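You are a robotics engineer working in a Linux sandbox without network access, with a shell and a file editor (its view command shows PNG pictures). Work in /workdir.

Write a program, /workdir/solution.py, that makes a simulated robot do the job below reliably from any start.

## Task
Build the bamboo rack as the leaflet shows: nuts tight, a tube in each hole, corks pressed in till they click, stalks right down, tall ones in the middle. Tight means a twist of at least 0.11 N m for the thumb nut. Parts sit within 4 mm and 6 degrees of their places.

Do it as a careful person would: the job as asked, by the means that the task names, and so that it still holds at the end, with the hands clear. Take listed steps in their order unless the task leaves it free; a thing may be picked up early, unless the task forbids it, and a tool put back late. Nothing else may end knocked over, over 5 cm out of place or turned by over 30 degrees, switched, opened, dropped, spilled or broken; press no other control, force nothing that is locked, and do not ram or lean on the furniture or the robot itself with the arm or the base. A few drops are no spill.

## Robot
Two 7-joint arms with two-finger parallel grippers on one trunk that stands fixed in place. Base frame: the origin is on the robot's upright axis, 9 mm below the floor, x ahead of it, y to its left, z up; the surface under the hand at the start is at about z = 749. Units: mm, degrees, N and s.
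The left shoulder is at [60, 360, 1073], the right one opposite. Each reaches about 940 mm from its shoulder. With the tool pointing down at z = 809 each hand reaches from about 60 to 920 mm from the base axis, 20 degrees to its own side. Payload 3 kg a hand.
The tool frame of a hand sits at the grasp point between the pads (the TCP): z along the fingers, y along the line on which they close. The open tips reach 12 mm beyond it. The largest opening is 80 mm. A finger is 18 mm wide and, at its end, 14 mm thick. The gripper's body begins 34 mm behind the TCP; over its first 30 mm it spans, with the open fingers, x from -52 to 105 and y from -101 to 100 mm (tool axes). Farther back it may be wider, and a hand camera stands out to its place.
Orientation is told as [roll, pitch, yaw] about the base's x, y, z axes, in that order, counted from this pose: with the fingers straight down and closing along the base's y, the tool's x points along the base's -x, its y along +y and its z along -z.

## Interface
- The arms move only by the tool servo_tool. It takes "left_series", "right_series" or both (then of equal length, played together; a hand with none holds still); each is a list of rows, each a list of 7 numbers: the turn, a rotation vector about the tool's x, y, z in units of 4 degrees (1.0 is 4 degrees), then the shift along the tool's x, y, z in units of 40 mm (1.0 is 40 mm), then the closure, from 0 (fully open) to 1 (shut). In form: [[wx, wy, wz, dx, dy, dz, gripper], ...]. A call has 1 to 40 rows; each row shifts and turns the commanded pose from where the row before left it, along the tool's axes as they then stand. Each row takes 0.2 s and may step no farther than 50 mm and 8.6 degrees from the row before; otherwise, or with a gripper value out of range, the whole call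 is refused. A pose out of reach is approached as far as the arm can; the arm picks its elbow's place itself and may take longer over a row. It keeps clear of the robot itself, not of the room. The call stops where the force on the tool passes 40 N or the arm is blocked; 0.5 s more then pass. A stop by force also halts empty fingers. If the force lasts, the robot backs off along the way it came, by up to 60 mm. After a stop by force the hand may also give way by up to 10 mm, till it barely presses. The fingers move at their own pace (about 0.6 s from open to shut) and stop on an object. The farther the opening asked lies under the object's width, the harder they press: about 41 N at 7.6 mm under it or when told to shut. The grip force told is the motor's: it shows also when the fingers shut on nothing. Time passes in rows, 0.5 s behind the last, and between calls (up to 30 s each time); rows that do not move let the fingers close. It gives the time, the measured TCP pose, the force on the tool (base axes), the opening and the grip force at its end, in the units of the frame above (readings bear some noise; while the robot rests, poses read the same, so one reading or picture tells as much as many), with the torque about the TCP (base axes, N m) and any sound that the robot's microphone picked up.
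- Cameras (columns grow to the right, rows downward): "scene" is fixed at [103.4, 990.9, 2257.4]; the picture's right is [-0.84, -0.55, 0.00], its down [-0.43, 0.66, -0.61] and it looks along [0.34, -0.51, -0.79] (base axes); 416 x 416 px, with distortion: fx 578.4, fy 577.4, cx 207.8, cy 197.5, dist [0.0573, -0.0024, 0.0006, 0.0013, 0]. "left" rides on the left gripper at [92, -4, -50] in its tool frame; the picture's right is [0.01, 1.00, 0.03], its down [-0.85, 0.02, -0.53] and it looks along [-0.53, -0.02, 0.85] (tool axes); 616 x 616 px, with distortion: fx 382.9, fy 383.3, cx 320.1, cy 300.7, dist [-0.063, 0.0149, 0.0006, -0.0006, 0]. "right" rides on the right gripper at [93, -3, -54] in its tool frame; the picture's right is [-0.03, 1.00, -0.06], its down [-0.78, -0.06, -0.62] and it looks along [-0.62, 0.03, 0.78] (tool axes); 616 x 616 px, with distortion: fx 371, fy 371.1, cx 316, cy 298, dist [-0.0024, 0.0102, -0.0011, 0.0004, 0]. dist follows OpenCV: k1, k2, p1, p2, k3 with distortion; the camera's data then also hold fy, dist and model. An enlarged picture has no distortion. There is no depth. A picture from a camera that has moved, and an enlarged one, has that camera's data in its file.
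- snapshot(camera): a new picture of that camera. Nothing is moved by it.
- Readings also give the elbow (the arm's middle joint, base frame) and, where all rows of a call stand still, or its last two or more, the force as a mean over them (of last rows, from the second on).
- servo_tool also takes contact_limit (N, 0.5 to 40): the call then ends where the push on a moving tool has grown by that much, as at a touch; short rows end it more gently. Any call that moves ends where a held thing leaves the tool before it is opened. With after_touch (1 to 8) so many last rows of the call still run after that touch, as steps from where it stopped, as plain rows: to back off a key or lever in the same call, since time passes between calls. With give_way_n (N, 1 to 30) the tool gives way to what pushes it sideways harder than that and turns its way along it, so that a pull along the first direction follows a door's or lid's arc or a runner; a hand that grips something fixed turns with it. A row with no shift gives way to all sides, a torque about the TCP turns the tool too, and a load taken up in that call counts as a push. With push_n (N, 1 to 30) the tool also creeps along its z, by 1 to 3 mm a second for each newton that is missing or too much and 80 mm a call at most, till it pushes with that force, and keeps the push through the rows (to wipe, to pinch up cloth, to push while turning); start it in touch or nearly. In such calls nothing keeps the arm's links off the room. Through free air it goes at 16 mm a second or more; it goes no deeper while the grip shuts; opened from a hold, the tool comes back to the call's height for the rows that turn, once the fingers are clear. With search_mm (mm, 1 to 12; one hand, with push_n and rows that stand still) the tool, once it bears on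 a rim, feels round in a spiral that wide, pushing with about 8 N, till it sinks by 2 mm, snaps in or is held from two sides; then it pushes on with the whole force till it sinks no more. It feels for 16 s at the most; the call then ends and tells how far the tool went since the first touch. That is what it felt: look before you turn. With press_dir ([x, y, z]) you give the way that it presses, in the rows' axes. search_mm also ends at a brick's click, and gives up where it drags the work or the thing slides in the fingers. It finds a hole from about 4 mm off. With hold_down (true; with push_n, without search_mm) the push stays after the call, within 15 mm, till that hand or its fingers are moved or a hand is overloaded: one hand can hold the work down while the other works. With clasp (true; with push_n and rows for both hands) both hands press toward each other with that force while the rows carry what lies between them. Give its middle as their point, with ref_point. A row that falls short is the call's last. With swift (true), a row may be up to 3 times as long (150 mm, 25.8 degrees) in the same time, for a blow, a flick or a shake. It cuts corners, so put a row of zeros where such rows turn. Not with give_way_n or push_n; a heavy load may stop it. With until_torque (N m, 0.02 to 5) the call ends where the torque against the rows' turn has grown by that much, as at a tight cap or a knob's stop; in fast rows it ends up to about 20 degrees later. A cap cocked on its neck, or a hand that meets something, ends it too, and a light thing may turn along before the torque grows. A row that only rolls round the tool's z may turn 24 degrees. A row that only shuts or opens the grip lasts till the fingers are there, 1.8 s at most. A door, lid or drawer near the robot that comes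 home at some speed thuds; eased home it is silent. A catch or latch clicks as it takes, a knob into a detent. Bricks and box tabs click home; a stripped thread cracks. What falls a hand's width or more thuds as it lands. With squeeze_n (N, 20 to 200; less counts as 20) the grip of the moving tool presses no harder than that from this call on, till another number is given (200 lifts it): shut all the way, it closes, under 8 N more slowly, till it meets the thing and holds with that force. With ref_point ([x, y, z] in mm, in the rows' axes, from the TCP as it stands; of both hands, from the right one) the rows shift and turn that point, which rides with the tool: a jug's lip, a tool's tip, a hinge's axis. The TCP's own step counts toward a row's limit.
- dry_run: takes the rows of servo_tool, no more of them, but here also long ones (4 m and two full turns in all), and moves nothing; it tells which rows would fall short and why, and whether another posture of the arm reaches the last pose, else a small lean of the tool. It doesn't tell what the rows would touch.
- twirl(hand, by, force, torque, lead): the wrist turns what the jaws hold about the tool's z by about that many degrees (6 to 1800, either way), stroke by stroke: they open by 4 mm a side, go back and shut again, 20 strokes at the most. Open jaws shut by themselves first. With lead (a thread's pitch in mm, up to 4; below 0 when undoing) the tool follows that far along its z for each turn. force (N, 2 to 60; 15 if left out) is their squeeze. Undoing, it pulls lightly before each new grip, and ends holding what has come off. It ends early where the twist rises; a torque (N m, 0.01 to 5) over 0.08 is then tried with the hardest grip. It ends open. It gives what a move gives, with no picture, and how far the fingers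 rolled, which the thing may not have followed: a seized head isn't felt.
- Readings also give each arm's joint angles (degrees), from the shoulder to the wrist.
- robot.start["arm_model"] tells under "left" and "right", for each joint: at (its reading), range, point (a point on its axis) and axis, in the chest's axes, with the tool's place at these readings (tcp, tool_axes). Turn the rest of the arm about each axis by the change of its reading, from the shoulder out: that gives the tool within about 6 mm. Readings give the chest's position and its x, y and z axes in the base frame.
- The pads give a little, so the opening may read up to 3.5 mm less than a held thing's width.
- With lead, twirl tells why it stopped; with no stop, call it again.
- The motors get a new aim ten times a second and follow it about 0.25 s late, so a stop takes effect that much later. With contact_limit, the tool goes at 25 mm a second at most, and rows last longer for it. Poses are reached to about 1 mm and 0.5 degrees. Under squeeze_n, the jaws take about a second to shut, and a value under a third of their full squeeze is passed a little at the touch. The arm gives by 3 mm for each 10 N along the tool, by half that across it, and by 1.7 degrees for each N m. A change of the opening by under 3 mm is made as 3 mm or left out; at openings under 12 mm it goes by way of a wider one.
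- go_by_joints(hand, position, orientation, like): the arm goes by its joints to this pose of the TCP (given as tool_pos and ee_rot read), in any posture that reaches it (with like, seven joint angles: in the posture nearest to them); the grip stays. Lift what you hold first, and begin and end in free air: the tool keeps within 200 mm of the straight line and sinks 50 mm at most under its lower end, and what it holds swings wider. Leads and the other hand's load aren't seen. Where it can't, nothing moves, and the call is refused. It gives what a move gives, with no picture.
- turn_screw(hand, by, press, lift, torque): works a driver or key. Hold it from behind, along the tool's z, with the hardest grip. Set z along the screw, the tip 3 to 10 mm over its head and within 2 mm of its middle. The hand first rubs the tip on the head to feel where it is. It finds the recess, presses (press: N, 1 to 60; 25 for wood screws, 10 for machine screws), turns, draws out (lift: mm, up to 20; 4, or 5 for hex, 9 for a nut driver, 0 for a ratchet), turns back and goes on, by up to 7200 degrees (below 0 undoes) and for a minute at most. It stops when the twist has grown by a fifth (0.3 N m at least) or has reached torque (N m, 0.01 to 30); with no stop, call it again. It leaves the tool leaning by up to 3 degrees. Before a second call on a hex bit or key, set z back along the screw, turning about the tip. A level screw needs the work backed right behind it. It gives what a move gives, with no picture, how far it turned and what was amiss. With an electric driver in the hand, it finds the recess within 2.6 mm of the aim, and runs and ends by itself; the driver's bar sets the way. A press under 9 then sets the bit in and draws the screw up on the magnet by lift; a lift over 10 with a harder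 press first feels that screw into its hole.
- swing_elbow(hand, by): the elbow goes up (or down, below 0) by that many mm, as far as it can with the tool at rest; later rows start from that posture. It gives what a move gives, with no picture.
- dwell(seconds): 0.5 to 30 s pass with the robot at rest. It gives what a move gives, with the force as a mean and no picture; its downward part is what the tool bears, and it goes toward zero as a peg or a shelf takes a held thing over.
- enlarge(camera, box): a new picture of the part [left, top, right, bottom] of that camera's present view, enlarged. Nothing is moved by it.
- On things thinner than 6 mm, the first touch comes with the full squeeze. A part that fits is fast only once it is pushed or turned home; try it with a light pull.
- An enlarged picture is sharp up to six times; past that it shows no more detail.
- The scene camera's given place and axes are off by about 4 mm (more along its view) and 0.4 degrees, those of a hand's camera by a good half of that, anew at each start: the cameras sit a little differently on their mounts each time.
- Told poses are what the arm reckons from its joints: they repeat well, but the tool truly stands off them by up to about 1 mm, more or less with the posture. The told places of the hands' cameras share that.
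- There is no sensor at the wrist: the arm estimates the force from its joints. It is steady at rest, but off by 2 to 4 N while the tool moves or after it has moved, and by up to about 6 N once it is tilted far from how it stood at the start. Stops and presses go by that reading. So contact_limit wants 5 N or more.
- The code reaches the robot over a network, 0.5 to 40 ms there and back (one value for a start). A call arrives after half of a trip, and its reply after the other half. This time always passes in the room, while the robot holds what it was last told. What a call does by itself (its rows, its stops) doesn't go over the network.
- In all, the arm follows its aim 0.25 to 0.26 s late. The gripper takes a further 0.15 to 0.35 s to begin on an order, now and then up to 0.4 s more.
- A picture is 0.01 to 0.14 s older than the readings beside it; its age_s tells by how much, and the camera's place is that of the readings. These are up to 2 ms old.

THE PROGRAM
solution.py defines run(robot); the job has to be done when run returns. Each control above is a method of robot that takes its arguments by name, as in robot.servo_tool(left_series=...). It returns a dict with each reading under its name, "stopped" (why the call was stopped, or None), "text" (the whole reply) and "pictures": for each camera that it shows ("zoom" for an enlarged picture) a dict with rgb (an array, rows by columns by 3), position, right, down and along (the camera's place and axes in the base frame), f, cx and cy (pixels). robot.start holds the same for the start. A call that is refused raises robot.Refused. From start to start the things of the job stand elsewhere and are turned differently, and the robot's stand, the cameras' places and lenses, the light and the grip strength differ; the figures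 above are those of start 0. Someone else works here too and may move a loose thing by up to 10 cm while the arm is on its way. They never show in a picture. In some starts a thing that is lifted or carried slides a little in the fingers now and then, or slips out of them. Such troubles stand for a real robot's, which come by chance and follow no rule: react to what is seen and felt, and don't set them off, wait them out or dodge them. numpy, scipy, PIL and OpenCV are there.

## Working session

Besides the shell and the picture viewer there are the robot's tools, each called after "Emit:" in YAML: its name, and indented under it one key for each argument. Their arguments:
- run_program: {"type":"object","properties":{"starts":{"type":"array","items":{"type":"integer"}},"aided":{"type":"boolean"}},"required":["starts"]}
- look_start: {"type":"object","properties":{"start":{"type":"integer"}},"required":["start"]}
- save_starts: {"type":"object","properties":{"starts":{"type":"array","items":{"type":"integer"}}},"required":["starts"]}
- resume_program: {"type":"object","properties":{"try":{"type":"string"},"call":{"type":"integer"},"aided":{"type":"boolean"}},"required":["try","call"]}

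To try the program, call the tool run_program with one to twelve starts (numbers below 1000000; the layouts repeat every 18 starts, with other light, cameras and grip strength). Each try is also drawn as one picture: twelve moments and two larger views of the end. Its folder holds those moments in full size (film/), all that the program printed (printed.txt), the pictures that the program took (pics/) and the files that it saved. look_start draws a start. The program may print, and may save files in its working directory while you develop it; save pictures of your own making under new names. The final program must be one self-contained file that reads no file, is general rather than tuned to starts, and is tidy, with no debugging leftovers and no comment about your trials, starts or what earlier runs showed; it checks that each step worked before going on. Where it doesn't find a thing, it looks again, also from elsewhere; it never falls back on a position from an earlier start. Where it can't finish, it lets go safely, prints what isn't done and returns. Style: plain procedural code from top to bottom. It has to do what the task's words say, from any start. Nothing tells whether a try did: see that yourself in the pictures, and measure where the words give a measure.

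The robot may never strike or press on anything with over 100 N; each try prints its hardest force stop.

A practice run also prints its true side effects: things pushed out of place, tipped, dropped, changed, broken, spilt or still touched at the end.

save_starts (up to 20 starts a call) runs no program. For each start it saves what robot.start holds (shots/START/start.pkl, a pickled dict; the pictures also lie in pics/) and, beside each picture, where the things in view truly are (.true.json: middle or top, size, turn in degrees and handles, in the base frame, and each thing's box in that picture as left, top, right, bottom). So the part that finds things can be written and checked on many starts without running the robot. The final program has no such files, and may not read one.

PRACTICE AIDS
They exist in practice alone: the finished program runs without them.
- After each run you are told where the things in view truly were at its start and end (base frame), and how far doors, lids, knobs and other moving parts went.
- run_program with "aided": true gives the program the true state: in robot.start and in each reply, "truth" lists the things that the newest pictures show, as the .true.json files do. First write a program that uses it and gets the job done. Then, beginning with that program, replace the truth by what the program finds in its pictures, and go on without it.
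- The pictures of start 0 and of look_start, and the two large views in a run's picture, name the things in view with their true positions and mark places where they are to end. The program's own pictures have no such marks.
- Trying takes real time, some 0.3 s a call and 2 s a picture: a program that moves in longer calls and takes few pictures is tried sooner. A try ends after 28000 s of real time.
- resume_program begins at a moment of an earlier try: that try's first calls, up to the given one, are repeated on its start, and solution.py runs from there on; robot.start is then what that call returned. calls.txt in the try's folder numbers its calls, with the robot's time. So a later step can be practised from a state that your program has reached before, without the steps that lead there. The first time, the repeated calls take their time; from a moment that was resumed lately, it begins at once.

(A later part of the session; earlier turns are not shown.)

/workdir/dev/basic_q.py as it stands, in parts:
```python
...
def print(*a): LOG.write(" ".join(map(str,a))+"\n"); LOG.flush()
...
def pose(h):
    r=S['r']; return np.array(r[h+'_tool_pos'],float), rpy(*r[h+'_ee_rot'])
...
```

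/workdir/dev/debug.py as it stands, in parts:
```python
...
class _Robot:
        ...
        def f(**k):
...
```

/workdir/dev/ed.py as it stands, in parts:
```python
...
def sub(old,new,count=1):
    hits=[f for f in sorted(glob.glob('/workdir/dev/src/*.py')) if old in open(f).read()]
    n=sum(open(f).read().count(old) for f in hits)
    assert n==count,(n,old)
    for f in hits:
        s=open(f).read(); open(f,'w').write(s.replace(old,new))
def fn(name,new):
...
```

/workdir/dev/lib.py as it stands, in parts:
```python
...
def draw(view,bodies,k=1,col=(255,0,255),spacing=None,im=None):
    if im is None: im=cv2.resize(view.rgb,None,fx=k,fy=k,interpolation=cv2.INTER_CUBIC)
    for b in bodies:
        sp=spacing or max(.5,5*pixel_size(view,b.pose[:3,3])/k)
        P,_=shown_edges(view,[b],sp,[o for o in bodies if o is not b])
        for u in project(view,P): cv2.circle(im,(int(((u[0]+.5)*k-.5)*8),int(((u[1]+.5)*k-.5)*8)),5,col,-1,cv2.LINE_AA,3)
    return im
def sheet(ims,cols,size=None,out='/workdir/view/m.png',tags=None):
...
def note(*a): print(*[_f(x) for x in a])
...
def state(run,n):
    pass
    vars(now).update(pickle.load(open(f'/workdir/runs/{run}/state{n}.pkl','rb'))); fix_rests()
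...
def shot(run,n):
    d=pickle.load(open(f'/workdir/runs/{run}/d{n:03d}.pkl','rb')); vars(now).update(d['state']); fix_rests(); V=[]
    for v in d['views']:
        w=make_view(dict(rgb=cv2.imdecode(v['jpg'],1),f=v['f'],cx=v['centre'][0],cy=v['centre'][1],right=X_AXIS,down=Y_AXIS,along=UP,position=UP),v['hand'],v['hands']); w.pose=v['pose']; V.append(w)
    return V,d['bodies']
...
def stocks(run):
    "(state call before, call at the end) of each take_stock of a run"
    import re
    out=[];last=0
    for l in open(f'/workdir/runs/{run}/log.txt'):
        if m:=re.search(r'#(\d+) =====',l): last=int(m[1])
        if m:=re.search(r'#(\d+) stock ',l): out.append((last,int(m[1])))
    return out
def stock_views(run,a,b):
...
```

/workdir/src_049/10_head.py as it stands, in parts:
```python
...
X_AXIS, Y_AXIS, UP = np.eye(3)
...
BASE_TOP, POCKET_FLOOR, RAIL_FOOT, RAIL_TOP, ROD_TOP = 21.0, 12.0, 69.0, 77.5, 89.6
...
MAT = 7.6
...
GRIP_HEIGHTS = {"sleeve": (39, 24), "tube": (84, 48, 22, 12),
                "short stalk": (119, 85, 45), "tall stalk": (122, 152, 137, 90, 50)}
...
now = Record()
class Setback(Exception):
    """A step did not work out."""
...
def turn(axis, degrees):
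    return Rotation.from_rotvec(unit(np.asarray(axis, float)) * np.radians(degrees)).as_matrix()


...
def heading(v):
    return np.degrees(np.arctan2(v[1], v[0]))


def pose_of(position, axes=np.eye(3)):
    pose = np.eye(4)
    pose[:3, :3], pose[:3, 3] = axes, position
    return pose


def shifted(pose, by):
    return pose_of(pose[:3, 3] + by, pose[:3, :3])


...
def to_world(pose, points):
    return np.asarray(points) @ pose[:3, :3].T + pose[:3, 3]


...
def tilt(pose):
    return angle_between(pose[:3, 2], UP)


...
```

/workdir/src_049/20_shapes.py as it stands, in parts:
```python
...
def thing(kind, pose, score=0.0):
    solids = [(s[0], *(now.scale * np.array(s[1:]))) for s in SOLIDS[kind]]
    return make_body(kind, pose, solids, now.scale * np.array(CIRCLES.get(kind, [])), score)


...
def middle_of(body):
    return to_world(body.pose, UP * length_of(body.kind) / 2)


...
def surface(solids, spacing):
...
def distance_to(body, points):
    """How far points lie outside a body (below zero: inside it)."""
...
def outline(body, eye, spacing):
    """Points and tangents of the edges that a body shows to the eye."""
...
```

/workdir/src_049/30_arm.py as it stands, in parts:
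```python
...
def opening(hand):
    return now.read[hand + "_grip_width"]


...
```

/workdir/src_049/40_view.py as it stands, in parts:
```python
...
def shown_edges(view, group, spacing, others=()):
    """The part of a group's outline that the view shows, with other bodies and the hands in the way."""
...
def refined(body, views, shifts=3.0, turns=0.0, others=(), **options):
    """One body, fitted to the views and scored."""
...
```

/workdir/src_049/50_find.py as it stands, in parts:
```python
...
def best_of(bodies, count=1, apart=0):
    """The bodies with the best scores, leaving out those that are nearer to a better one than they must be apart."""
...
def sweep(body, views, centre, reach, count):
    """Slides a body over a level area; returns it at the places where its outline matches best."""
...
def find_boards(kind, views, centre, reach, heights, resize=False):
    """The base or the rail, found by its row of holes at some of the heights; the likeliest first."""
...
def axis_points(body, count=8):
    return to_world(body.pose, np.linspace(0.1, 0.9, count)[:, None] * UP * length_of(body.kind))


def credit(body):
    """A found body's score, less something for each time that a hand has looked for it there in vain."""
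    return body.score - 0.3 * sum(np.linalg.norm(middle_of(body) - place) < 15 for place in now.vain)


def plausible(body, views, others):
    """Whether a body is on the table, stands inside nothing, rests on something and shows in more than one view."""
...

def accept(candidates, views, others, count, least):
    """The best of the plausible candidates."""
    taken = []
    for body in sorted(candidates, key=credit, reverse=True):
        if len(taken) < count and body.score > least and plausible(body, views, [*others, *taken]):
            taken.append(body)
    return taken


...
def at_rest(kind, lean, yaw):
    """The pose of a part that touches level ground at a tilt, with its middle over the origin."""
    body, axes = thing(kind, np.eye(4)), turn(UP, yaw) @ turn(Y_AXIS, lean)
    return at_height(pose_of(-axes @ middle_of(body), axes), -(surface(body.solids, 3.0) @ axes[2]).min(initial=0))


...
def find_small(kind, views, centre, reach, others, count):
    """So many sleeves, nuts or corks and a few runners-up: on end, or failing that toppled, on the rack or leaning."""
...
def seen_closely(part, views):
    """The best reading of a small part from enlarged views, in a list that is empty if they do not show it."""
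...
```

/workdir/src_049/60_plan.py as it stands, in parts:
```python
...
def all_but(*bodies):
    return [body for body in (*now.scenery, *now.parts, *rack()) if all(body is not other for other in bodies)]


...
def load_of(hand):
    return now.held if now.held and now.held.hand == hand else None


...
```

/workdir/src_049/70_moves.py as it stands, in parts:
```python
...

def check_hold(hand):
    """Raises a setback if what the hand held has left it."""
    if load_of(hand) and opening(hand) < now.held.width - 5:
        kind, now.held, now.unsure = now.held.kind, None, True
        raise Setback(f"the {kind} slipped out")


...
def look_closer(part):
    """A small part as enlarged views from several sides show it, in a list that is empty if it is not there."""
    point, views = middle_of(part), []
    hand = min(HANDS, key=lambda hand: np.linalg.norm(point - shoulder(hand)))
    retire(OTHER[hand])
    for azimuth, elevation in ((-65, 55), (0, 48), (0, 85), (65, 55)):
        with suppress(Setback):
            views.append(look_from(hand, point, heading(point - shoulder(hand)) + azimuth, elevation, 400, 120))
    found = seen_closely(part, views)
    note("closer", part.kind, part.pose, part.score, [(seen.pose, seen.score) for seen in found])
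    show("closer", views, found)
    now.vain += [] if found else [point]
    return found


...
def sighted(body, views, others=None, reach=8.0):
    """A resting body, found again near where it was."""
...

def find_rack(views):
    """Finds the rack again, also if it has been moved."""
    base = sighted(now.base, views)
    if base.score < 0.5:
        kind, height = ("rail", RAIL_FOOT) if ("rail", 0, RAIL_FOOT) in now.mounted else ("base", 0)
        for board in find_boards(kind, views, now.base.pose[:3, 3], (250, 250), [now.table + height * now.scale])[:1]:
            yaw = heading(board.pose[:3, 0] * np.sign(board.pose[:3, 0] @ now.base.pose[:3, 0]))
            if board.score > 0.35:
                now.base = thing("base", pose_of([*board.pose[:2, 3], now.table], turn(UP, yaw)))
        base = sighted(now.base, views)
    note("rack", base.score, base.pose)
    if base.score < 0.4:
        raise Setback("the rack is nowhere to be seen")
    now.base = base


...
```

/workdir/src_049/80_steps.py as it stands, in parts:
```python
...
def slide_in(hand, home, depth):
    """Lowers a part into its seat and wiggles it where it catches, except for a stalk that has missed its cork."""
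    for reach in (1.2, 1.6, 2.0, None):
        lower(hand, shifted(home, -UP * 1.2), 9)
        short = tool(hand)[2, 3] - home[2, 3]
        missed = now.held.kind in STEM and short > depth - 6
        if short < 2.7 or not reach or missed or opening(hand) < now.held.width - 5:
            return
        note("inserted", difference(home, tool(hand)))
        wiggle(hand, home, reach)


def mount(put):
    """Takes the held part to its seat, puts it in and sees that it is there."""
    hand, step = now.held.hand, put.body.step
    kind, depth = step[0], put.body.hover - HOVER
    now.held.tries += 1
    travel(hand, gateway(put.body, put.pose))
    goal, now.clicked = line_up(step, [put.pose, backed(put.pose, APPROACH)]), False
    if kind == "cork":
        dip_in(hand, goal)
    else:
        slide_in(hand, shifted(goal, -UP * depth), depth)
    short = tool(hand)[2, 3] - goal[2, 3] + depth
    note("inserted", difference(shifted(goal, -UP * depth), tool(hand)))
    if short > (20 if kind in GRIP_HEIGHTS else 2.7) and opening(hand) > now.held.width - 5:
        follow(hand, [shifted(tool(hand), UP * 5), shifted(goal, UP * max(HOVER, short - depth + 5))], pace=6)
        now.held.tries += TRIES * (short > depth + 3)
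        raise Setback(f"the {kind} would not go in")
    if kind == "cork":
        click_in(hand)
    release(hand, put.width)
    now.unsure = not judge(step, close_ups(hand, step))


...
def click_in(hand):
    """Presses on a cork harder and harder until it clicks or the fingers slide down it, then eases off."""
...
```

View /workdir/view/m.png

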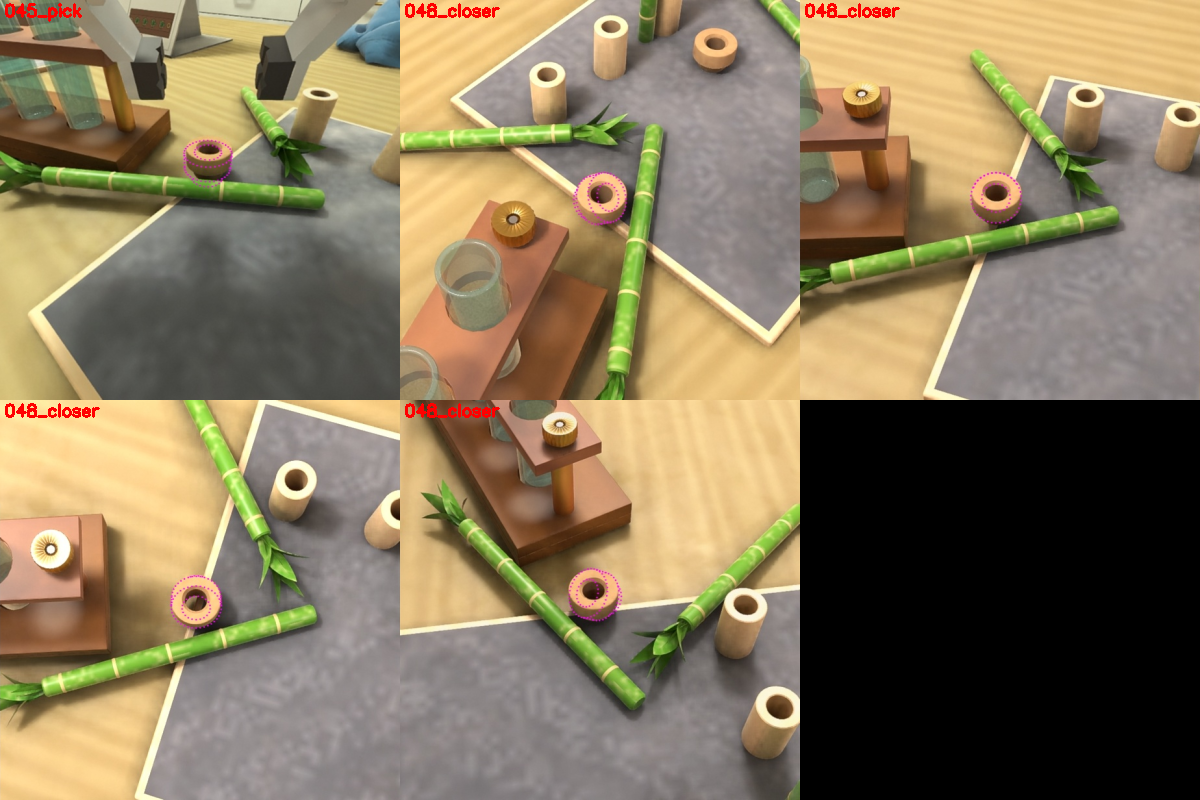

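```bash
cd /workdir/dev; cat lib.py | head -70; cat t17.py
```

```text
import glob,pickle,os,sys,time,json
os.environ.setdefault('OMP_NUM_THREADS','1'); os.environ.setdefault('OPENBLAS_NUM_THREADS','1')
for _f in sorted(glob.glob('/workdir/dev/src/*.py')): exec(compile(open(_f).read(),_f,'exec'))
now.vain=[]; now.failed_grips=[]; now.setbacks=0; now.chance=np.random.default_rng(0)
np.set_printoptions(precision=2,suppress=True,linewidth=170)
NAMES={'rack base':'base','brass sleeve':'sleeve','tube rail':'rail','glass tube':'tube','short bamboo stalk':'short stalk','tall bamboo stalk':'tall stalk','thumb nut':'nut','cork':'cork'}
def load(s,tags=('first','survey')):
    A=pickle.load(open(f'/workdir/data/{s}/pics.pkl','rb'))
    now.scale=1.0; now.camera_error={h:np.eye(4) for h in HANDS}
    def hands(p):
        if 'read' not in p: return [gripper(pose_of(*p['tool']),80)]
        return [gripper(pose_of(p['read'][h+'_tool_pos'],tool_axes(*p['read'][h+'_ee_rot'])),80) for h in HANDS]
    V=[make_view(p,p['cam'],hands(p)) for p in A if p['tag'] in ('first','survey')]
    f=f'/workdir/data/{s}/cal2.pkl'
    if os.path.exists(f):
        poses,now.camera_error,pts=pickle.load(open(f,'rb'))
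        for v,p in zip(V,poses): v.pose=p
    else:
        pts=calibrate(V); pickle.dump(([v.pose for v in V],now.camera_error,pts),open(f,'wb'))
    if 'geo' in tags: V=[make_view(p,p['cam'],hands(p)) for p in A if p['tag']=='geo' and 'box' in p]
    T=[dict(t,kind=NAMES[t['name']]) for t in A[0]['truth']]
    return V,pts,T
def draw(view,bodies,k=1,col=(255,0,255),spacing=None,im=None):
    if im is None: im=cv2.resize(view.rgb,None,fx=k,fy=k,interpolation=cv2.INTER_CUBIC)
    for b in bodies:
        sp=spacing or max(.5,5*pixel_size(view,b.pose[:3,3])/k)
        P,_=shown_edges(view,[b],sp,[o for o in bodies if o is not b])
        for u in project(view,P): cv2.circle(im,(int(((u[0]+.5)*k-.5)*8),int(((u[1]+.5)*k-.5)*8)),5,col,-1,cv2.LINE_AA,3)
    return im
def sheet(ims,cols,size=None,out='/workdir/view/m.png',tags=None):
    c=[]
    for i,im in enumerate(ims):
        im=np.ascontiguousarray(im[::-1,::-1])
        if size: im=cv2.resize(im,(size,size),interpolation=cv2.INTER_AREA)
        if tags: cv2.putText(im,str(tags[i]),(4,16),0,.5,(255,0,0),2)
        c.append(im)
    while len(c)%cols: c.append(0*c[0])
    cv2.imwrite(out,np.vstack([np.hstack(c[i:i+cols]) for i in range(0,len(c),cols)])[...,::-1])
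def cmp(found,T):
    out=[]
    for b in found:
        m=middle_of(b); c=[t for t in T if t['kind']==b.kind]
        t=min(c,key=lambda t:np.linalg.norm(np.array(t['centre'])-m)) if c else None
        e=np.linalg.norm(np.array(t['centre'])-m) if t else 99
        out.append('%s%.2f/%s%s'%(b.kind[0] if 'stalk' in b.kind else '',b.score,'%.1f'%e if e<20 else '?' if b.kind=='cork' else 'XXX',' t%d'%tilt(b.pose) if tilt(b.pose)>3 else ''))
    return ', '.join(out)
def fixed(s):
    V,pts,T=load(s); f=f'/workdir/data/{s}/fixed.pkl'; c=np.array(T[0]['centre'],float)
    if not os.path.exists(f):
        base=find_boards('base',V,c,(100,100),[T[0]['foot_top_z'][0]],True)[0]; now.scale=base.scale; now.table=base.pose[2,3]
        L=c+[0,290,0];R=c+[0,-290,0]; L[0]=R[0]=730
        rail=find_boards('rail',V,L,(200,200),[now.table+18],True)[0]; now.scale=rail.scale
        sc=find_mat('tube holder',V,L)+find_mat('stalk holder',V,R)
        pickle.dump((now.scale,now.table,[(b.kind,b.pose) for b in [base,rail]+sc]),open(f,'wb'))
    now.scale,now.table,B=pickle.load(open(f,'rb')); B=[thing(*b) for b in B]; now.base=B[0]; B+=find_leaflet(pts,V); now.scenery=B[2:]
    return V,pts,T,B,np.array([730,c[1],0])
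exec(open('/workdir/dev/debug.py').read().split('def note')[0].replace('open("log.txt", "w")','None'))
def note(*a): print(*[_f(x) for x in a])
def show(*a): pass
def checkpoint(*a): pass
def state(run,n):
    pass
    vars(now).update(pickle.load(open(f'/workdir/runs/{run}/state{n}.pkl','rb'))); fix_rests()
def fix_rests(): now.rests=[thing(k,r.pose) for r in now.rests[:1] for k in ('blocks','pegs')]
def last_state(run):
    n=max(int(f.split('state')[-1][:-4]) for f in glob.glob(f'/workdir/runs/{run}/state*.pkl')); state(run,n); return n
def shot(run,n):
    d=pickle.load(open(f'/workdir/runs/{run}/d{n:03d}.pkl','rb')); vars(now).update(d['state']); fix_rests(); V=[]
    for v in d['views']:
        w=make_view(dict(rgb=cv2.imdecode(v['jpg'],1),f=v['f'],cx=v['centre'][0],cy=v['centre'][1],right=X_AXIS,down=Y_AXIS,along=UP,position=UP),v['hand'],v['hands']); w.pose=v['pose']; V.append(w)
"""t17.py RUN kinds : replays the finder on each take_stock that had something to find"""
exec(open('lib.py').read())
for d in sorted(glob.glob(f'/workdir/runs/{sys.argv[1]}*')):
    run=d.split('/')[-1]; done=set()
    for a,b in stocks(run):
        state(run,a)
        for kind in sys.argv[2].split(','):
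            if missing(kind)>0 and not now.held and (kind,len(now.mounted)) not in done and os.path.exists(f'{d}/state{b}.pkl'):
                done.add((kind,len(now.mounted)))
                state(run,b); old=[p for p in now.parts if p.kind.split()[-1]==kind.split()[-1]]
                V=stock_views(run,a,b)[:12]; t=time.time()
                F=(find_long if kind in HOLDER else find_small)(kind,V,np.array([740, now.middle, now.table]), (340, 640),all_but(),missing(kind))
                print(run[4:],a,kind,'%ds'%(time.time()-t),'old',fmt([middle_of(old[-1]).round(),round(tilt(old[-1].pose)),old[-1].score]) if old else '','new',' '.join(fmt([middle_of(f).round(),round(tilt(f.pose)),f.score]) for f in F[:1]),fmt([[middle_of(f)[:2].round(),f.score] for f in F[1:]]) if F and F[0].score<.7 else "",flush=True)
```

```bash
cd /workdir/dev; cat > t28.py <<'EOF'
exec(open('lib.py').read())
V,B=shot('049_start126',48)[:2]
print(now.table,now.scale)
b=thing('cork',pose_of([709,-141,now.table+MAT*now.scale]))
b=sighted(b,V,all_but())
note(b.pose,b.score,plausible(b,V,all_but()))
ax=axis_points(b); skin=to_world(b.pose,surface(b.solids,4.0))
for o in all_but():
    d=distance_to(o,ax).min()
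    if d<40: note(o.kind,float(d),float(distance_to(o,skin).min()))
print([(len(shown_edges(v,[b],5.0,all_but())[0]),len(outline(b,v.pose[:3,3],5.0)[0])) for v in V])
sheet([draw(v,[b]+all_but()) for v in V],2,450)
EOF
python3 t28.py
```

```text
748.9718225127925 1.0259112721115575
<[709.2 -141.2 756.9] z[0 0 1] x0> 0.85 True
mat 3.31 1.72
tall stalk 19.2 4.81
[(45, 45), (46, 46), (37, 37), (44, 44)]
```

View /workdir/view/m.png

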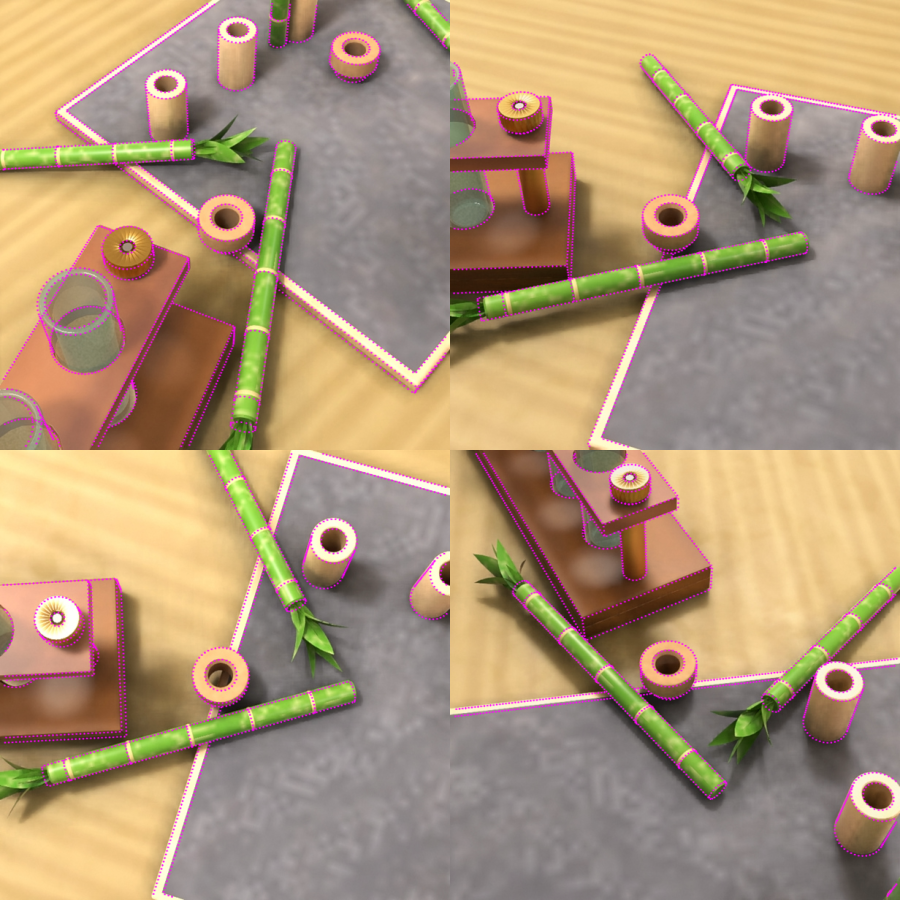

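```bash
cd /workdir/dev; sed -n 1,30p src/50_find.py; cat > t28.py <<'EOF'
exec(open('lib.py').read())
V,B=shot('049_start126',48)[:2]
for rise in (0,MAT):
    for b in sweep(thing('cork',shifted(at_rest('cork',0,0),UP*(now.table+rise*now.scale))),V,np.array([712,-142,0]),(8,8),60):
        note(rise,b.pose,b.score,plausible(b,V,all_but()))
        r=refined(b,V,2.5,0,all_but()); note('   ',r.pose,r.score,plausible(r,V,all_but()))
        skin=to_world(b.pose,surface(b.solids,4.0))
        note([(o.kind,float(distance_to(o,skin).min())) for o in all_but() if distance_to(o,skin).min()<10])
EOF
python3 t28.py; sed -n '/^def surface/,/^def /p' src/20_shapes.py
```

```text
# ---------------------------------------------------------------- finding things

def best_of(bodies, count=1, apart=0):
    """The bodies with the best scores, leaving out those that are nearer to a better one than they must be apart."""
    best = []
    for body in sorted(bodies, key=lambda body: -body.score):
        if len(best) < count and all(np.linalg.norm(body.pose[:3, 3] - other.pose[:3, 3]) >= apart for other in best):
            best.append(body)
    return best


def sweep(body, views, centre, reach, count):
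    """Slides a body over a level area; returns it at the places where its outline matches best."""
    steps = span(min(50, max(reach)), 2.0 if max(reach) > 8 else 1.0)
    shifts, found = grid(steps, steps, [0]), []
    for tile in grid(span(reach[0] + 49, 100), span(reach[1] + 49, 100)) + centre[:2]:
        there = placed(body, shifted(body.pose, [*tile, 0]))
        total, seen = np.zeros(len(shifts)), np.full(len(shifts), 0.5)
        for view in views:
            free = look_up(view.free, project(view, middle_of(there) + shifts)) > 0
            if free.any():
                total[free] += agreement(view, *outline(there, view.pose[:3, 3], 6.0), shifts[free])[1].mean(1)
                seen += free
        match = (total / seen).reshape(len(steps), -1)
        peaks = np.flatnonzero((match >= cv2.dilate(match, np.ones((7, 7)))) & (match > 0.15))
        found += [thing(body.kind, shifted(there.pose, shifts[k]), match.flat[k]) for k in peaks]
    return best_of(found, count)


def rows_of_four(found, spacing):
0 <[709 -141 749] z[0 0 1] x0> 0.35 False
    <[709.5 -141.1 746.4] z[0 0 1] x0> 0.37 False
[[mat -3.52] [tall stalk 4.58]]
0 <[713 -145 749] z[0 0 1] x0> 0.29 False
    <[712.2 -145.6 750.4] z[0 0 1] x0> 0.33 False
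[[mat -3.52] [tall stalk 5.48]]
7.6 <[709 -141 756.8] z[0 0 1] x0> 0.76 True
    <[709.1 -141.2 757] z[0 0 1] x0> 0.86 True
[[mat 1.61] [tall stalk 4.78]]
7.6 <[708 -147 756.8] z[0 0 1] x0> 0.31 True
    <[707.7 -147.4 756.4] z[0 0 1] x0> 0.3 True
[[mat 1.61] [tall stalk 0.71]]
7.6 <[710 -134 756.8] z[0 0 1] x0> 0.2 True
    <[709.6 -133 756.6] z[0 0 1] x0> 0.18 True
[[mat 1.89] [tall stalk 9.55]]
def surface(solids, spacing):
    points = []
    for is_round, x, y, half_x, half_y, low, high in solids:
        half = np.array([half_x, half_y, (high - low) / 2])
        cube = grid(*[np.linspace(-1, 1, int(2 * size / spacing) + 2) for size in half])
        cube = cube[abs(cube).max(1) == 1]
        if is_round:
            cube[:, :2] = unit(cube[:, :2]) * abs(cube[:, :2]).max(1, keepdims=True)
        points.append(cube * half + [x, y, (low + high) / 2])
    return np.vstack(points)


def distance_to(body, points):
```

```bash
cd /workdir/dev; grep -h " rack [0-9]" ../runs/04*/log.txt | grep -v measured | awk '{printf "%.2f\n", int($5*20)/20}' | sort | uniq -c; sed -n '/^def rows_of_four/,/^def find_mat/p' src/50_find.py; for s in 119:549:640 122:469:560 124:404:465; do IFS=: read a b c <<< $s; echo == $a; bash at.sh 049_start$a $b $c | grep "plan\|measured\|error\|inserted\|SETBACK\|watch\|trued" | cut -c1-210; done
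```

```text
      1 0.30
     14 0.35
      2 0.50
      4 0.60
      3 0.65
     41 0.70
    111 0.75
    150 0.80
    128 0.85
def rows_of_four(found, spacing):
    """Poses of the rows of four evenly spaced things that best explain what was found, the best first."""
    places, weights = np.array([body.pose[:3, 3] for body in found]), np.array([body.score for body in found])
    rows = []
    for a, b in combinations(places, 2):
        gaps = round(np.linalg.norm(b - a) / spacing)
        if 1 <= gaps <= 3 and abs(np.linalg.norm(b - a) / gaps / spacing - 1) < 0.09:
            axes = turn(UP, heading(b - a)) @ turn(Y_AXIS, angle_between(b - a, UP) - 90)
            for first in range(gaps - 3, 1):
                row = a + (first + np.arange(4))[:, None] * (b - a) / gaps
                near = np.exp(-(np.linalg.norm(row[:, None] - places, axis=2) / 6) ** 2)
                rows.append(Record(pose=pose_of(row.mean(0), axes), score=(near * weights).max(1).mean(),
                                   scale=np.linalg.norm(b - a) / gaps / spacing))
    return best_of(rows, 5, apart=10)


def find_boards(kind, views, centre, reach, heights, resize=False):
    """The base or the rail, found by its row of holes at some of the heights; the likeliest first."""
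    top, scale, boards = CIRCLES[kind][0][1], now.scale, []
    slant = 0 if kind == "base" else 0.3 if resize else 5
    holes = [hole for z in heights
             for hole in sweep(thing("hole", pose_of(UP * (z + top * scale))), views, centre, reach, 40)]
    for row in rows_of_four(best_of(holes, 40, apart=20 * (len(heights) > 1)), 50 * scale):
        now.scale = scale * row.scale if resize else scale
        board = thing(kind, row.pose @ pose_of(-UP * top * scale))
        board = refined(board, views, 6, (slant, slant, 3), reaches=(4, 3, 2, 1, 0.5), spacing=4.0, resize=resize)
        board.scale, now.scale = now.scale, scale
        boards.append(board)
    return best_of(boards, len(boards))


def find_mat(holder, views, centre):
== 119
#549 plan tall stalk right lean 90 [3.2 0 124.9] pick <[866.9 -419.6 759] z[0.16 0.06 -0.98] x-65> 25.4 10.5 put <[674 -6.05 881.6] z[0.87 -0.5 0] x-36> 25.4 10.2 True
#560 watch left 0 2.62 <[713.9 224.8 1038.6] z[0.01 -0.47 -0.88] x90>
#561 watch left 0 10.2 <[713.9 224.8 1038.6] z[0.01 -0.47 -0.88] x90>
#562 measured 0.71 [0.14 1.86 0.26 -0.02 -0.01 -0.66] rack 0.63 [-0.26 1.26 0.57 0.05] host 0.78 [0.08 -0.43 -0.09]
#562 error [-0.26 2.48 -9.6 0.6 -0.71 -0]
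#564 inserted [1.04 0.25 103.7 0 -0.01 -0]
#565 SETBACK the tall stalk would not go in
#568 watch left 0 3.95 <[713.9 224.8 1038.6] z[0.01 -0.47 -0.88] x90>
#569 watch left 0 10.9 <[713.9 224.8 1038.6] z[0.01 -0.47 -0.88] x90>
#570 measured 0.71 [0.13 -0.31 -0.44 -0.01 -0.05 0.28] rack 0.63 [-0 -0.23 -0.04 -0.01] host 0.78 [0.09 -0.33 -0.08]
#570 error [0.52 -2.54 -12.1 -0.57 -0.05 -0]
#572 inserted [0.89 -0.03 104.3 0 -0 -0]
#573 SETBACK the tall stalk would not go in
#576 watch left 0 3.75 <[713.9 224.8 1038.6] z[0.01 -0.47 -0.88] x90>
#577 watch left 0 10.2 <[713.9 224.8 1038.6] z[0.01 -0.47 -0.88] x90>
#578 measured 0.72 [0.01 -0.27 -0.38 0 -0.3 0.08] rack 0.63 [-0.02 0.05 0.05 -0.01] host 0.78 [0.12 -0.33 -0.07]
#578 error [0.26 -1.15 -11.7 -0.27 -0.19 0]
#580 inserted [0.46 0.45 104.3 0.01 0 0]
#581 SETBACK the tall stalk would not go in
#584 watch left 0 5.03 <[713.9 224.8 1038.6] z[0.01 -0.47 -0.88] x90>
#585 watch left 116 11.7 <[605.1 283.3 1023.8] z[0.17 -0.62 -0.77] x104>
#588 measured 0.7 [0.29 -1.01 -0.58 0.04 0.44 0.1] rack 0.62 [-0.22 -0.12 -0.01 -0.04] host 0.79 [0.24 -0.32 -0.08]
#588 error [0.48 0.05 -12.2 0.28 -0.01 -0]
#590 inserted [0.24 0.37 104.5 -0 0.01 0]
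#591 SETBACK the tall stalk would not go in
#640 plan tall stalk right lean 90 [7.52 0 124.9] pick <[598.4 124 758.8] z[0 -0.05 -1] x-91> 25.4 9.98 put <[670.5 -3.18 881.1] z[0.87 -0.5 0] x-32> 25.4 11.4 True
== 122
#469 plan cork right lean 45 [5.99 0 24.2] pick <[783.2 -286 769.1] z[0 0.71 -0.71] x89> 42.5 19.9 put <[673.7 -77 861.6] z[-0.61 0.35 -0.71] x149> 42.5 7.86 True
#479 watch left 0 3.57 <[496.2 72.3 1019.2] z[0.41 -0.24 -0.88] x149>
#480 watch left 106 5.98 <[721.3 109 1019.1] z[-0.12 -0.45 -0.88] x74>
#483 trued [-1 2.5] 0.46
#483 measured 0.65 [0.68 -0.16 -0.19 -0.02 -0.13 -0.03] rack 0.61 [-0.02 -0.04 0 -0.09] host 0.46 [-0.2 0.84 -0.35]
#483 error [-0.47 -0.69 -12.3 -0.11 -0.13 0]
#488 inserted [-0.07 1.25 3.84 0.01 -0 0]
#489 SETBACK the cork would not go in
#492 watch left 0 2.94 <[721.2 108.9 1018.9] z[-0.12 -0.45 -0.88] x74>
#493 watch left 142 6.06 <[483.1 -20 1018.7] z[0.45 -0.12 -0.88] x165>
#496 trued [-0.5 3] 0.53
#496 measured 0.55 [0.53 0.71 -0.64 -0.3 -1.45 -0.28] rack 0.62 [-0.17 -0.23 0.32 0] host 0.46 [-1.86 -0.52 -0.09]
#496 error [-3.46 -1.63 -11.7 1.72 4.28 0]
#498 watch left 0 2.59 <[483.1 -19.9 1017.8] z[0.46 -0.12 -0.88] x165>
#499 watch left 107 6.24 <[736.2 175.3 1061.7] z[-0.12 -0.45 -0.88] x74>
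#502 trued [-1.5 2] 0.49
#502 measured 0.72 [0.15 0.13 0.13 -0.09 -0.38 -0.09] rack 0.67 [-0.17 0.16 0.08 0.03] host 0.49 [-2.1 -0.72 -0.15]
#502 error [-0.21 -1.06 -12.1 -0.13 0.38 0]
#507 inserted [0.46 0.71 3.09 -0 -0.01 -0]
#508 SETBACK the cork would not go in
#511 watch left 0 4.49 <[737 175.4 1061.8] z[-0.12 -0.45 -0.88] x75>
#512 watch left 142 5.74 <[481.4 -21.6 1019.3] z[0.45 -0.12 -0.88] x165>
#515 trued [-1.5 2] 0.48
#515 trued [1.5 0.5] 0.56
#515 measured 0.56 [0.06 -0.52 -1.06 0.3 -2.22 0.3] rack 0.63 [-0.18 0.15 -0.06 -0.04] host 0.51 [0.21 -0.09 -0.52]
#515 error [0.57 -0.79 -13.4 -0.32 -0.78 -0]
#520 inserted [0.64 0.86 4.18 -0 -0 0]
#521 SETBACK the cork would not go in
#524 watch left 142 4.63 <[483.5 -20.8 1018.9] z[0.45 -0.12 -0.88] x165>
#527 watch left 107 6.41 <[738.4 175.5 1061.3] z[-0.12 -0.45 -0.88] x74>
#530 trued [-1.5 2.5] 0.55
#530 measured 0.54 [1.02 0.35 -0.69 -0.18 -0.13 -0.19] rack 0.66 [-0.23 -0.16 0.17 0.05] host 0.56 [0.32 -0.81 -0.7]
#530 error [-0.45 -1.05 -12.1 -0.17 0.3 -0]
#535 inserted [-0.27 0.68 0.49 0 0 -0.01]
#545 trued [-0.5 2] 0.48
#545 plan short stalk right lean 90 [3.2 0 117.8] pick <[833.1 -274.7 864.2] z[0.34 0.94 0] x-5> 25 9.47 put <[640.1 74 871.5] z[0.98 -0.17 0] x-15> 25 10.3 True
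#557 watch left 0 2.17 <[738.5 175.9 1060.6] z[-0.12 -0.45 -0.88] x75>
#558 watch left 115 7.19 <[588 290.3 986.7] z[0.17 -0.62 -0.77] x104>
== 124
#404 plan cork right lean -15 [-0.83 0 23.4] pick <[684.5 -239.6 772.5] z[0.25 0.04 -0.97] x-170> 43.1 7.16 put <[706.6 121.6 866.7] z[0.2 0.17 -0.97] x-140> 43.1 8.44 Tr
#418 watch left 121 5.2 <[594.4 316.3 982.1] z[0.32 -0.56 -0.77] x120>
#423 measured 0.73 [-0.22 0.15 -0.32 0.1 -0.06 -0.03] rack 0.59 [-0.14 -0.31 -0.02 -0.07] host 0.51 [-1.89 1.59 -0.05]
#423 error [-0.62 1.2 -12.1 0.23 -0.11 0]
#428 inserted [0.17 0.89 6.61 0.01 0 -0]
#429 SETBACK the cork would not go in
#432 watch left 0 3.74 <[594.1 316.3 982.1] z[0.31 -0.56 -0.77] x120>
#433 watch left 106 9.77 <[754.6 309.9 1025.9] z[-0.12 -0.45 -0.88] x74>
#436 trued [0 1.5] 0.52
#436 trued [1.5 0] 0.38
#436 measured 0.56 [0.11 0.44 -0.4 -0.11 0.21 0.03] rack 0.52 [0.03 -0.54 -0.15 0.01] host 0.57 [-0.94 -0.27 -0.36]
#436 error [0.14 -0.88 -13.1 -0.15 -0.44 0]
#441 inserted [0.15 1.31 4.61 0 -0 0.01]
#442 SETBACK the cork would not go in
#445 watch left 121 5.92 <[593.4 316.4 981.6] z[0.32 -0.56 -0.77] x120>
#448 watch left 106 10.4 <[755.5 308 1025.5] z[-0.12 -0.45 -0.88] x74>
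#451 trued [1.5 0.5] 0.46
#451 measured 0.62 [-0.39 0.2 -0.02 -0.06 0.16 0.02] rack 0.55 [-0.08 -0.5 -0.08 0.03] host 0.63 [-0.98 -0.29 -0.3]
#451 error [-0.8 -0.63 -12.1 -0.07 -0.18 0]
#456 inserted [-0.52 0.21 0.76 -0 -0 -0]
```

```bash
cd /workdir/dev; cat > _e.py <<'EOF'
from ed import *
fn('find_rack','''def find_rack(views):
    """Finds the rack again, also if it has been moved."""
    start, found = now.base, [sighted(now.base, views)]
    if found[0].score < 0.7:
        kind, height = ("rail", RAIL_FOOT) if ("rail", 0, RAIL_FOOT) in now.mounted else ("base", 0)
        for board in find_boards(kind, views, start.pose[:3, 3], (250, 250), [now.table + height * now.scale])[:3]:
            yaw = heading(board.pose[:3, 0] * np.sign(board.pose[:3, 0] @ start.pose[:3, 0]))
            now.base = thing("base", pose_of([*board.pose[:2, 3], now.table], turn(UP, yaw)))
            found.append(sighted(now.base, views))
    note("rack", best_of(found)[0].score, best_of(found)[0].pose, [base.score for base in found])
    now.base = next((base for base in best_of(found) if base.score > 0.55), start)
    if now.base is start:
        raise Setback("the rack is nowhere to be seen")
''')
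fn('accept','''def accept(candidates, views, others, count, least):
    """The most credible of the plausible candidates; of those that overlap, only the best match counts."""
    taken = []
    for body in best_of(candidates, len(candidates)):
        if body.score > least and plausible(body, views, [*others, *taken]):
            taken.append(body)
    return sorted(taken, key=credit, reverse=True)[:count]
''')
sub('''    found = seen_closely(part, views)
''','''    vain, now.vain = now.vain, [place for place in now.vain if np.linalg.norm(place - point) > 30]
    found = seen_closely(part, views)
''')
sub('''    now.vain += [] if found else [point]
''','''    now.vain = now.vain if found else [*vain, point]
''')
sub('''    if short > (20 if kind in GRIP_HEIGHTS else 2.7) and opening(hand) > now.held.width - 5:
''','''    if short > (20 if kind in GRIP_HEIGHTS else 2.7) and not lost(hand):
''')
sub('''    if kind == "cork":
        click_in(hand)
    release''','''    if kind == "cork" and not lost(hand):
        click_in(hand)
    release''')
sub('''missed or opening(hand) < now.held.width - 5:''','''missed or lost(hand):''')
sub('''def check_hold(hand):
    """Raises a setback if what the hand held has left it."""
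    if load_of(hand) and opening(hand) < now.held.width - 5:
''','''def lost(hand):
    """Whether what the hand held has left it."""
    return load_of(hand) and opening(hand) < now.held.width - 5


def check_hold(hand):
    if lost(hand):
''')
EOF
python3 _e.py; grep -H " rack 0.5[0-9]* \| rack 0.6[0-4]* " ../runs/04*/log.txt | grep -v measured | cut -c1-130; sed -n '/^def find_long/,$p' src/50_find.py; cat > t28.py <<'EOF'
exec(open('lib.py').read())
run='049_start118'; a,b=stocks(run)[0]; state(run,a); V=stock_views(run,a,b)[:12]; t=time.time(); find_rack(V); print(time.time()-t)
F=find_small('cork',V,np.array([740, now.middle, now.table]), (340, 640),all_but(),1); note([(middle_of(f),round(tilt(f.pose)),f.score) for f in F])
run='049_start126'; a,b=stocks(run)[0]; state(run,a); V=stock_views(run,a,b); find_rack(V[:12])
F=find_small('cork',V[:12],np.array([740, now.middle, now.table]), (340, 640),all_but(),1); note([(middle_of(f),round(tilt(f.pose)),f.score,credit(f)) for f in F])
EOF
time python3 t28.py
```

```text
../runs/040_start81/log.txt: 518   383 #206 rack 0.6 <[650.7 0.74 748.3] z[0 0 1] x-79>
../runs/041_start80/log.txt: 479   446 #249 rack 0.61 <[703.3 187.6 735] z[0 0 1] x43>
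../runs/041_start80/log.txt: 568   544 #304 rack 0.6 <[703.3 187.5 735.1] z[0 0 1] x43>
../runs/041_start82/log.txt: 572   580 #316 rack 0.6 <[660.4 -102.6 740] z[0 0 1] x60>
../runs/048_start84/log.txt:2052  1403 #715 rack 0.5 <[643.9 -40 731.1] z[0 0 1] x-91>
../runs/049_start118/log.txt:1646  1222 #541 rack 0.52 <[615.8 -78 739.9] z[0 0 1] x41>
def find_long(kind, views, centre, reach, others, count):
    """Tubes, or stalks of either length, standing or lying: found by their colour, then fitted by their outline."""
    level, along = (STALK_TINT, stalk_along) if kind in STEM else (TUBE_TINT, tube_along)
    heights = np.arange(4, length_of(kind) + 12, 6)
    points = grid(span(reach[0], 6), span(reach[1], 6), heights) + [*centre[:2], now.table]
    points = points[tinted(points, views, level) > 0.45]
    for body in others:
        points = points[distance_to(body, points) > (30 if body.kind in STEM and kind == "tube" else 0)]
    points = np.vstack([(points[:, None] + grid(*[(-1.5, 1.5)] * 3)).reshape(-1, 3), [*centre[:2], now.table]])
    points = points[tinted(points, views, level, others) > 0.8]
    candidates, half = [], thing(kind, np.eye(4)).solids[0][6] / 2
    runs = straight_runs(points, thing(kind, np.eye(4)).solids[0][3], 0.6 * length_of(kind))
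    if kind == "tube":
        standing = sweep(thing(kind, pose_of(UP * (now.table + 4))), views, centre, reach, 30)
        runs += [(middle_of(body), UP) for body in standing
                 if tinted(axis_points(body), views, level).mean() > 0.95 - body.score][:10]
    for middle, axis in runs:
        body = thing(kind, pose_of(middle - half * axis, turn_onto(UP, axis)))
        body = refined(body, views, (5, 5, 0.1), (8, 8, 0), others, reaches=(5, 4, 2.5, 1.5), spacing=4.0)
        if body.score > 0.15 and (body := along(body.pose @ pose_of(UP * half), views, others)).score > 0.18:
            body = refined(body, views, 1.5, (2, 2, 0), others, reaches=(1.5, 0.8, 0.4))
            if tinted(axis_points(body), views, level, others).mean() > min(0.65, 1.4 - 1.5 * body.score):
                candidates.append(body)
    return accept(candidates, views, others, count, 0.33)


rack 0.81 <[634.9 -61 739.8] z[0 0 1] x41> [0.52 0.81 0.57 0.52]
3.946942090988159
[[[904.5 204.8 754.3] 121 0.42] [[897.3 181.9 755.9] 123 0.38]]
rack 0.8 <[651 37.8 748.8] z[0 0 1] x112> [0.8]
[[[1093.6 -513 765.1] 162 0.47 0.47] [[708.9 -141.7 767.1] 0 0.76 0.46] [[625 -11.8 783.2] 80 0.36 0.36]]
real	1m57.084s
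user	1m56.575s
sys	0m0.522s
```

```bash
cd /workdir/dev; grep " rack [0-9]" ../runs/048_start84/log.txt | grep -v measured | cut -c1-100 | tail -5; cat > t28.py <<'EOF'
exec(open('lib.py').read())
for run,n in (('048_start84',715),('041_start82',316),('040_start81',206)):
    a,b=[s for s in stocks(run) if s[0]<n<=s[1]][0]; state(run,a); V=stock_views(run,a,b)[:12]; print(len(V),now.held and now.held.kind)
    try: find_rack(V)
    except Setback as e: print(e)
EOF
python3 t28.py
```

```text
1347  1041 #578 rack 0.86 <[656.7 -41.3 731.3] z[0 0 1] x-96>
1510  1180 #638 rack 0.87 <[656.6 -41.2 731.3] z[0 0 1] x-96>
2052  1403 #715 rack 0.5 <[643.9 -40 731.1] z[0 0 1] x-91>
2119  1478 #760 rack 0.84 <[643.2 -39.3 730.9] z[0 0 1] x-90>
2598  1883 #992 rack 0.85 <[643.1 -39.1 731.4] z[0 0 1] x-90>
6 tube
rack 0.87 <[643 -39.5 731.6] z[0 0 1] x-90> [0.5 0.87 0.47 0.55]
12 None
rack 0.6 <[660.4 -102.6 740] z[0 0 1] x60> [0.6 0.6 0.39 0.15]
12 None
rack 0.6 <[650.7 0.74 748.3] z[0 0 1] x-79> [0.6 0.6 0.29 0.15]
```

```bash
cd /workdir/dev; cat > _e.py <<'EOF'
from ed import *
sub('''if base.score > 0.55), start)''','''if base.score > 0.45), start)''')
EOF
python3 _e.py; sed -n '/^def follow/,/^def set_jaws/p' src/30_arm.py; sed -n '/^def call/,/^def follow/p' src/30_arm.py; python3 build.py resume=049_start118:473 stop=13
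```

```text
def follow(hand, poses, width=None, pace=44, rest=1, **options):
    """Moves the tool straight from pose to pose, pace mm a row; tells whether it went all the way.

    Rows count from the pose that the arm aims at. The tool always sticks a little off that,
    so its readings correct the reckoned aim only in part.
    """
    if width is not None:
        now.closure[hand] = float(np.clip(1 - width / 80, 0, 1))
    rows, start, aim = [], tool(hand), now.aim[hand]
    for goal in poses:
        step = difference(aim, goal)
        count = int(max(np.linalg.norm(step[:3]), 300 * np.linalg.norm(step[3:])) / pace) + 1
        for _ in range(count):
            shift, twist = step.reshape(2, 3) @ aim[:3, :3] / count
            rows.append([*np.degrees(twist) / 4, *shift / 40, now.closure[hand]])
            aim = advanced(aim, step / count)
    rows, now.aim[hand] = np.array(rows + [[0] * 6 + [now.closure[hand]]] * rest).tolist(), aim
    for first in range(0, len(rows), 40):
        reply = call("servo_tool", **{hand + "_series": rows[first:first + 40]}, **options)
        if reply["stopped"] or "out of reach" in reply["text"]:
            now.aim[hand] = tool(hand)
            return False
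    if np.linalg.norm(now.read[hand + "_contact_force"]) < 2.5 or miss(hand, start) > 25 and not options:
        trust = min(0.25 + miss(hand, start) / 500, 0.8) if miss(hand, aim) < 3 else 1
        now.aim[hand] = advanced(aim, trust * difference(aim, tool(hand)))
    return True


def miss(hand, goal):
    """How far the tool is from a pose; a degree counts as a millimetre."""
    step = difference(tool(hand), goal)
    return max(np.linalg.norm(step[:3]), np.degrees(np.linalg.norm(step[3:])))


def set_jaws(hand, width, **options):
def call(control, **arguments):
    reply = getattr(now.robot, control)(**arguments)
    now.read.update(reply)
    sounds = " ".join(line for line in reply["text"].splitlines() if line.startswith("heard"))
    now.clicked = (now.clicked or "snap" in sounds or "click" in sounds) and "pop" not in sounds
    if "hand" in arguments:
        now.aim[arguments["hand"]] = tool(arguments["hand"])
    return reply


def tool(hand):
    return pose_of(now.read[hand + "_tool_pos"], tool_axes(*now.read[hand + "_ee_rot"]))


def opening(hand):
    return now.read[hand + "_grip_width"]


def joints(hand):
    return np.array(now.read[hand + "_joint angles"], float)


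def shoulder(hand):
    return to_world(now.chest, now.arms[hand]["point"][0])


def backed(pose, by):
    return shifted(pose, -by * pose[:3, 2])


def kinematics(hand, angles):
    """For rows of joint angles: the tool's poses, and a point on and the direction of each joint's axis."""
    model = now.arms[hand]
    pose, points, axes = np.tile(now.chest, (len(angles), 1, 1)), [], []
    for point, axis, change in zip(np.array(model["point"]), unit(np.array(model["axis"])), (angles - model["at"]).T):
        points.append(pose[:, :3, :3] @ point + pose[:, :3, 3])
        axes.append(pose[:, :3, :3] @ axis)
        step = np.tile(np.eye(4), (len(angles), 1, 1))
        step[:, :3, :3] = Rotation.from_rotvec(np.radians(change)[:, None] * axis).as_matrix()
        step[:, :3, 3] = point - step[:, :3, :3] @ point
        pose = pose @ step
    return pose @ pose_of(model["tcp"], np.transpose(model["tool_axes"])), np.stack(points, 1), np.stack(axes, 1)


def solve(hand, goals, guess):
    """Joint angles, elbow up, for tool poses; and how awkward each is, which is infinite where it is out of reach."""
    low, high = np.transpose(now.arms[hand]["range"])
    angles = guess + np.zeros((len(goals), 7))
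    for step in range(22):
        poses, points, axes = kinematics(hand, angles)
        twist = Rotation.from_matrix(goals[:, :3, :3] @ poses[:, :3, :3].transpose(0, 2, 1))
        error = np.c_[(goals[:, :3, 3] - poses[:, :3, 3]) / 300, twist.as_rotvec()]
        if step == 0:
            halves = twist.as_quat()
            angles[:, 6] += 2 * np.degrees(np.arctan2((halves[:, :3] * axes[:, 6]).sum(1), halves[:, 3]))
        else:
            slope = np.concatenate([np.cross(axes, poses[:, None, :3, 3] - points) / 300, axes], 2)
            ease = -np.radians(angles) * [0, 0, 0.8, 0, 0.1, 0, 0] * (step < 16)
            wanted = error - np.einsum("nj,nji->ni", ease, slope)
            damped = slope.transpose(0, 2, 1) @ slope + 0.002 * np.eye(6)
            change = ease + (slope @ np.linalg.solve(damped, wanted[..., None]))[..., 0]
            angles += np.degrees(change) / np.maximum(1, abs(change).max(1, keepdims=True) / 0.5)
        angles[:, 6] = (angles[:, 6] - (low[6] + high[6]) / 2 + 180) % 360 + (low[6] + high[6]) / 2 - 180
        angles[:, :6] = np.clip(angles[:, :6], low[:6] + 6, high[:6] - 6)
        angles[:, 3] = np.maximum(angles[:, 3], 33)
    room = np.minimum(angles - low, high - angles)
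    awkward = (4 * (np.maximum(0, 1 - room / [30, 30, 30, 50, 70, 40, 45]) ** 2).sum(1)
               + 3 * np.maximum(0, 1 - angles[:, 3] / 55))
    return angles, np.where((abs(error).max(1) < 0.003) & (room[:, 6] > 15), awkward, np.inf)


def postures(hand, goals):
    """As solve, with the forearm rolled over where that is the only way."""
    goals = np.reshape(goals, (-1, 4, 4))
    angles, awkward = np.zeros((len(goals), 7)), np.full(len(goals), np.inf)
    wrists = goals[:, :3, 3] - 207 * goals[:, :3, 2] - shoulder(hand)
    near = np.linalg.norm(wrists, axis=1) < 800
    swivel = np.outer(heading(wrists.T), np.eye(7)[0]) * now.arms[hand]["axis"][0][2]
    for forearm_roll, steepest in ((0, -1.1), (110, -0.8), (-110, -0.8)):
        chosen = near & np.isinf(awkward) & (goals[:, 2, 2] > steepest) & (goals[:, 2, 2] < 0.1)
        if chosen.any():
            guess = swivel[chosen] + [0, 25, 0, 90, forearm_roll, 65, 0]
            angles[chosen], awkward[chosen] = solve(hand, goals[chosen], guess)
    return angles, awkward


def follow(hand, poses, width=None, pace=44, rest=1, **options):
2342 lines
```

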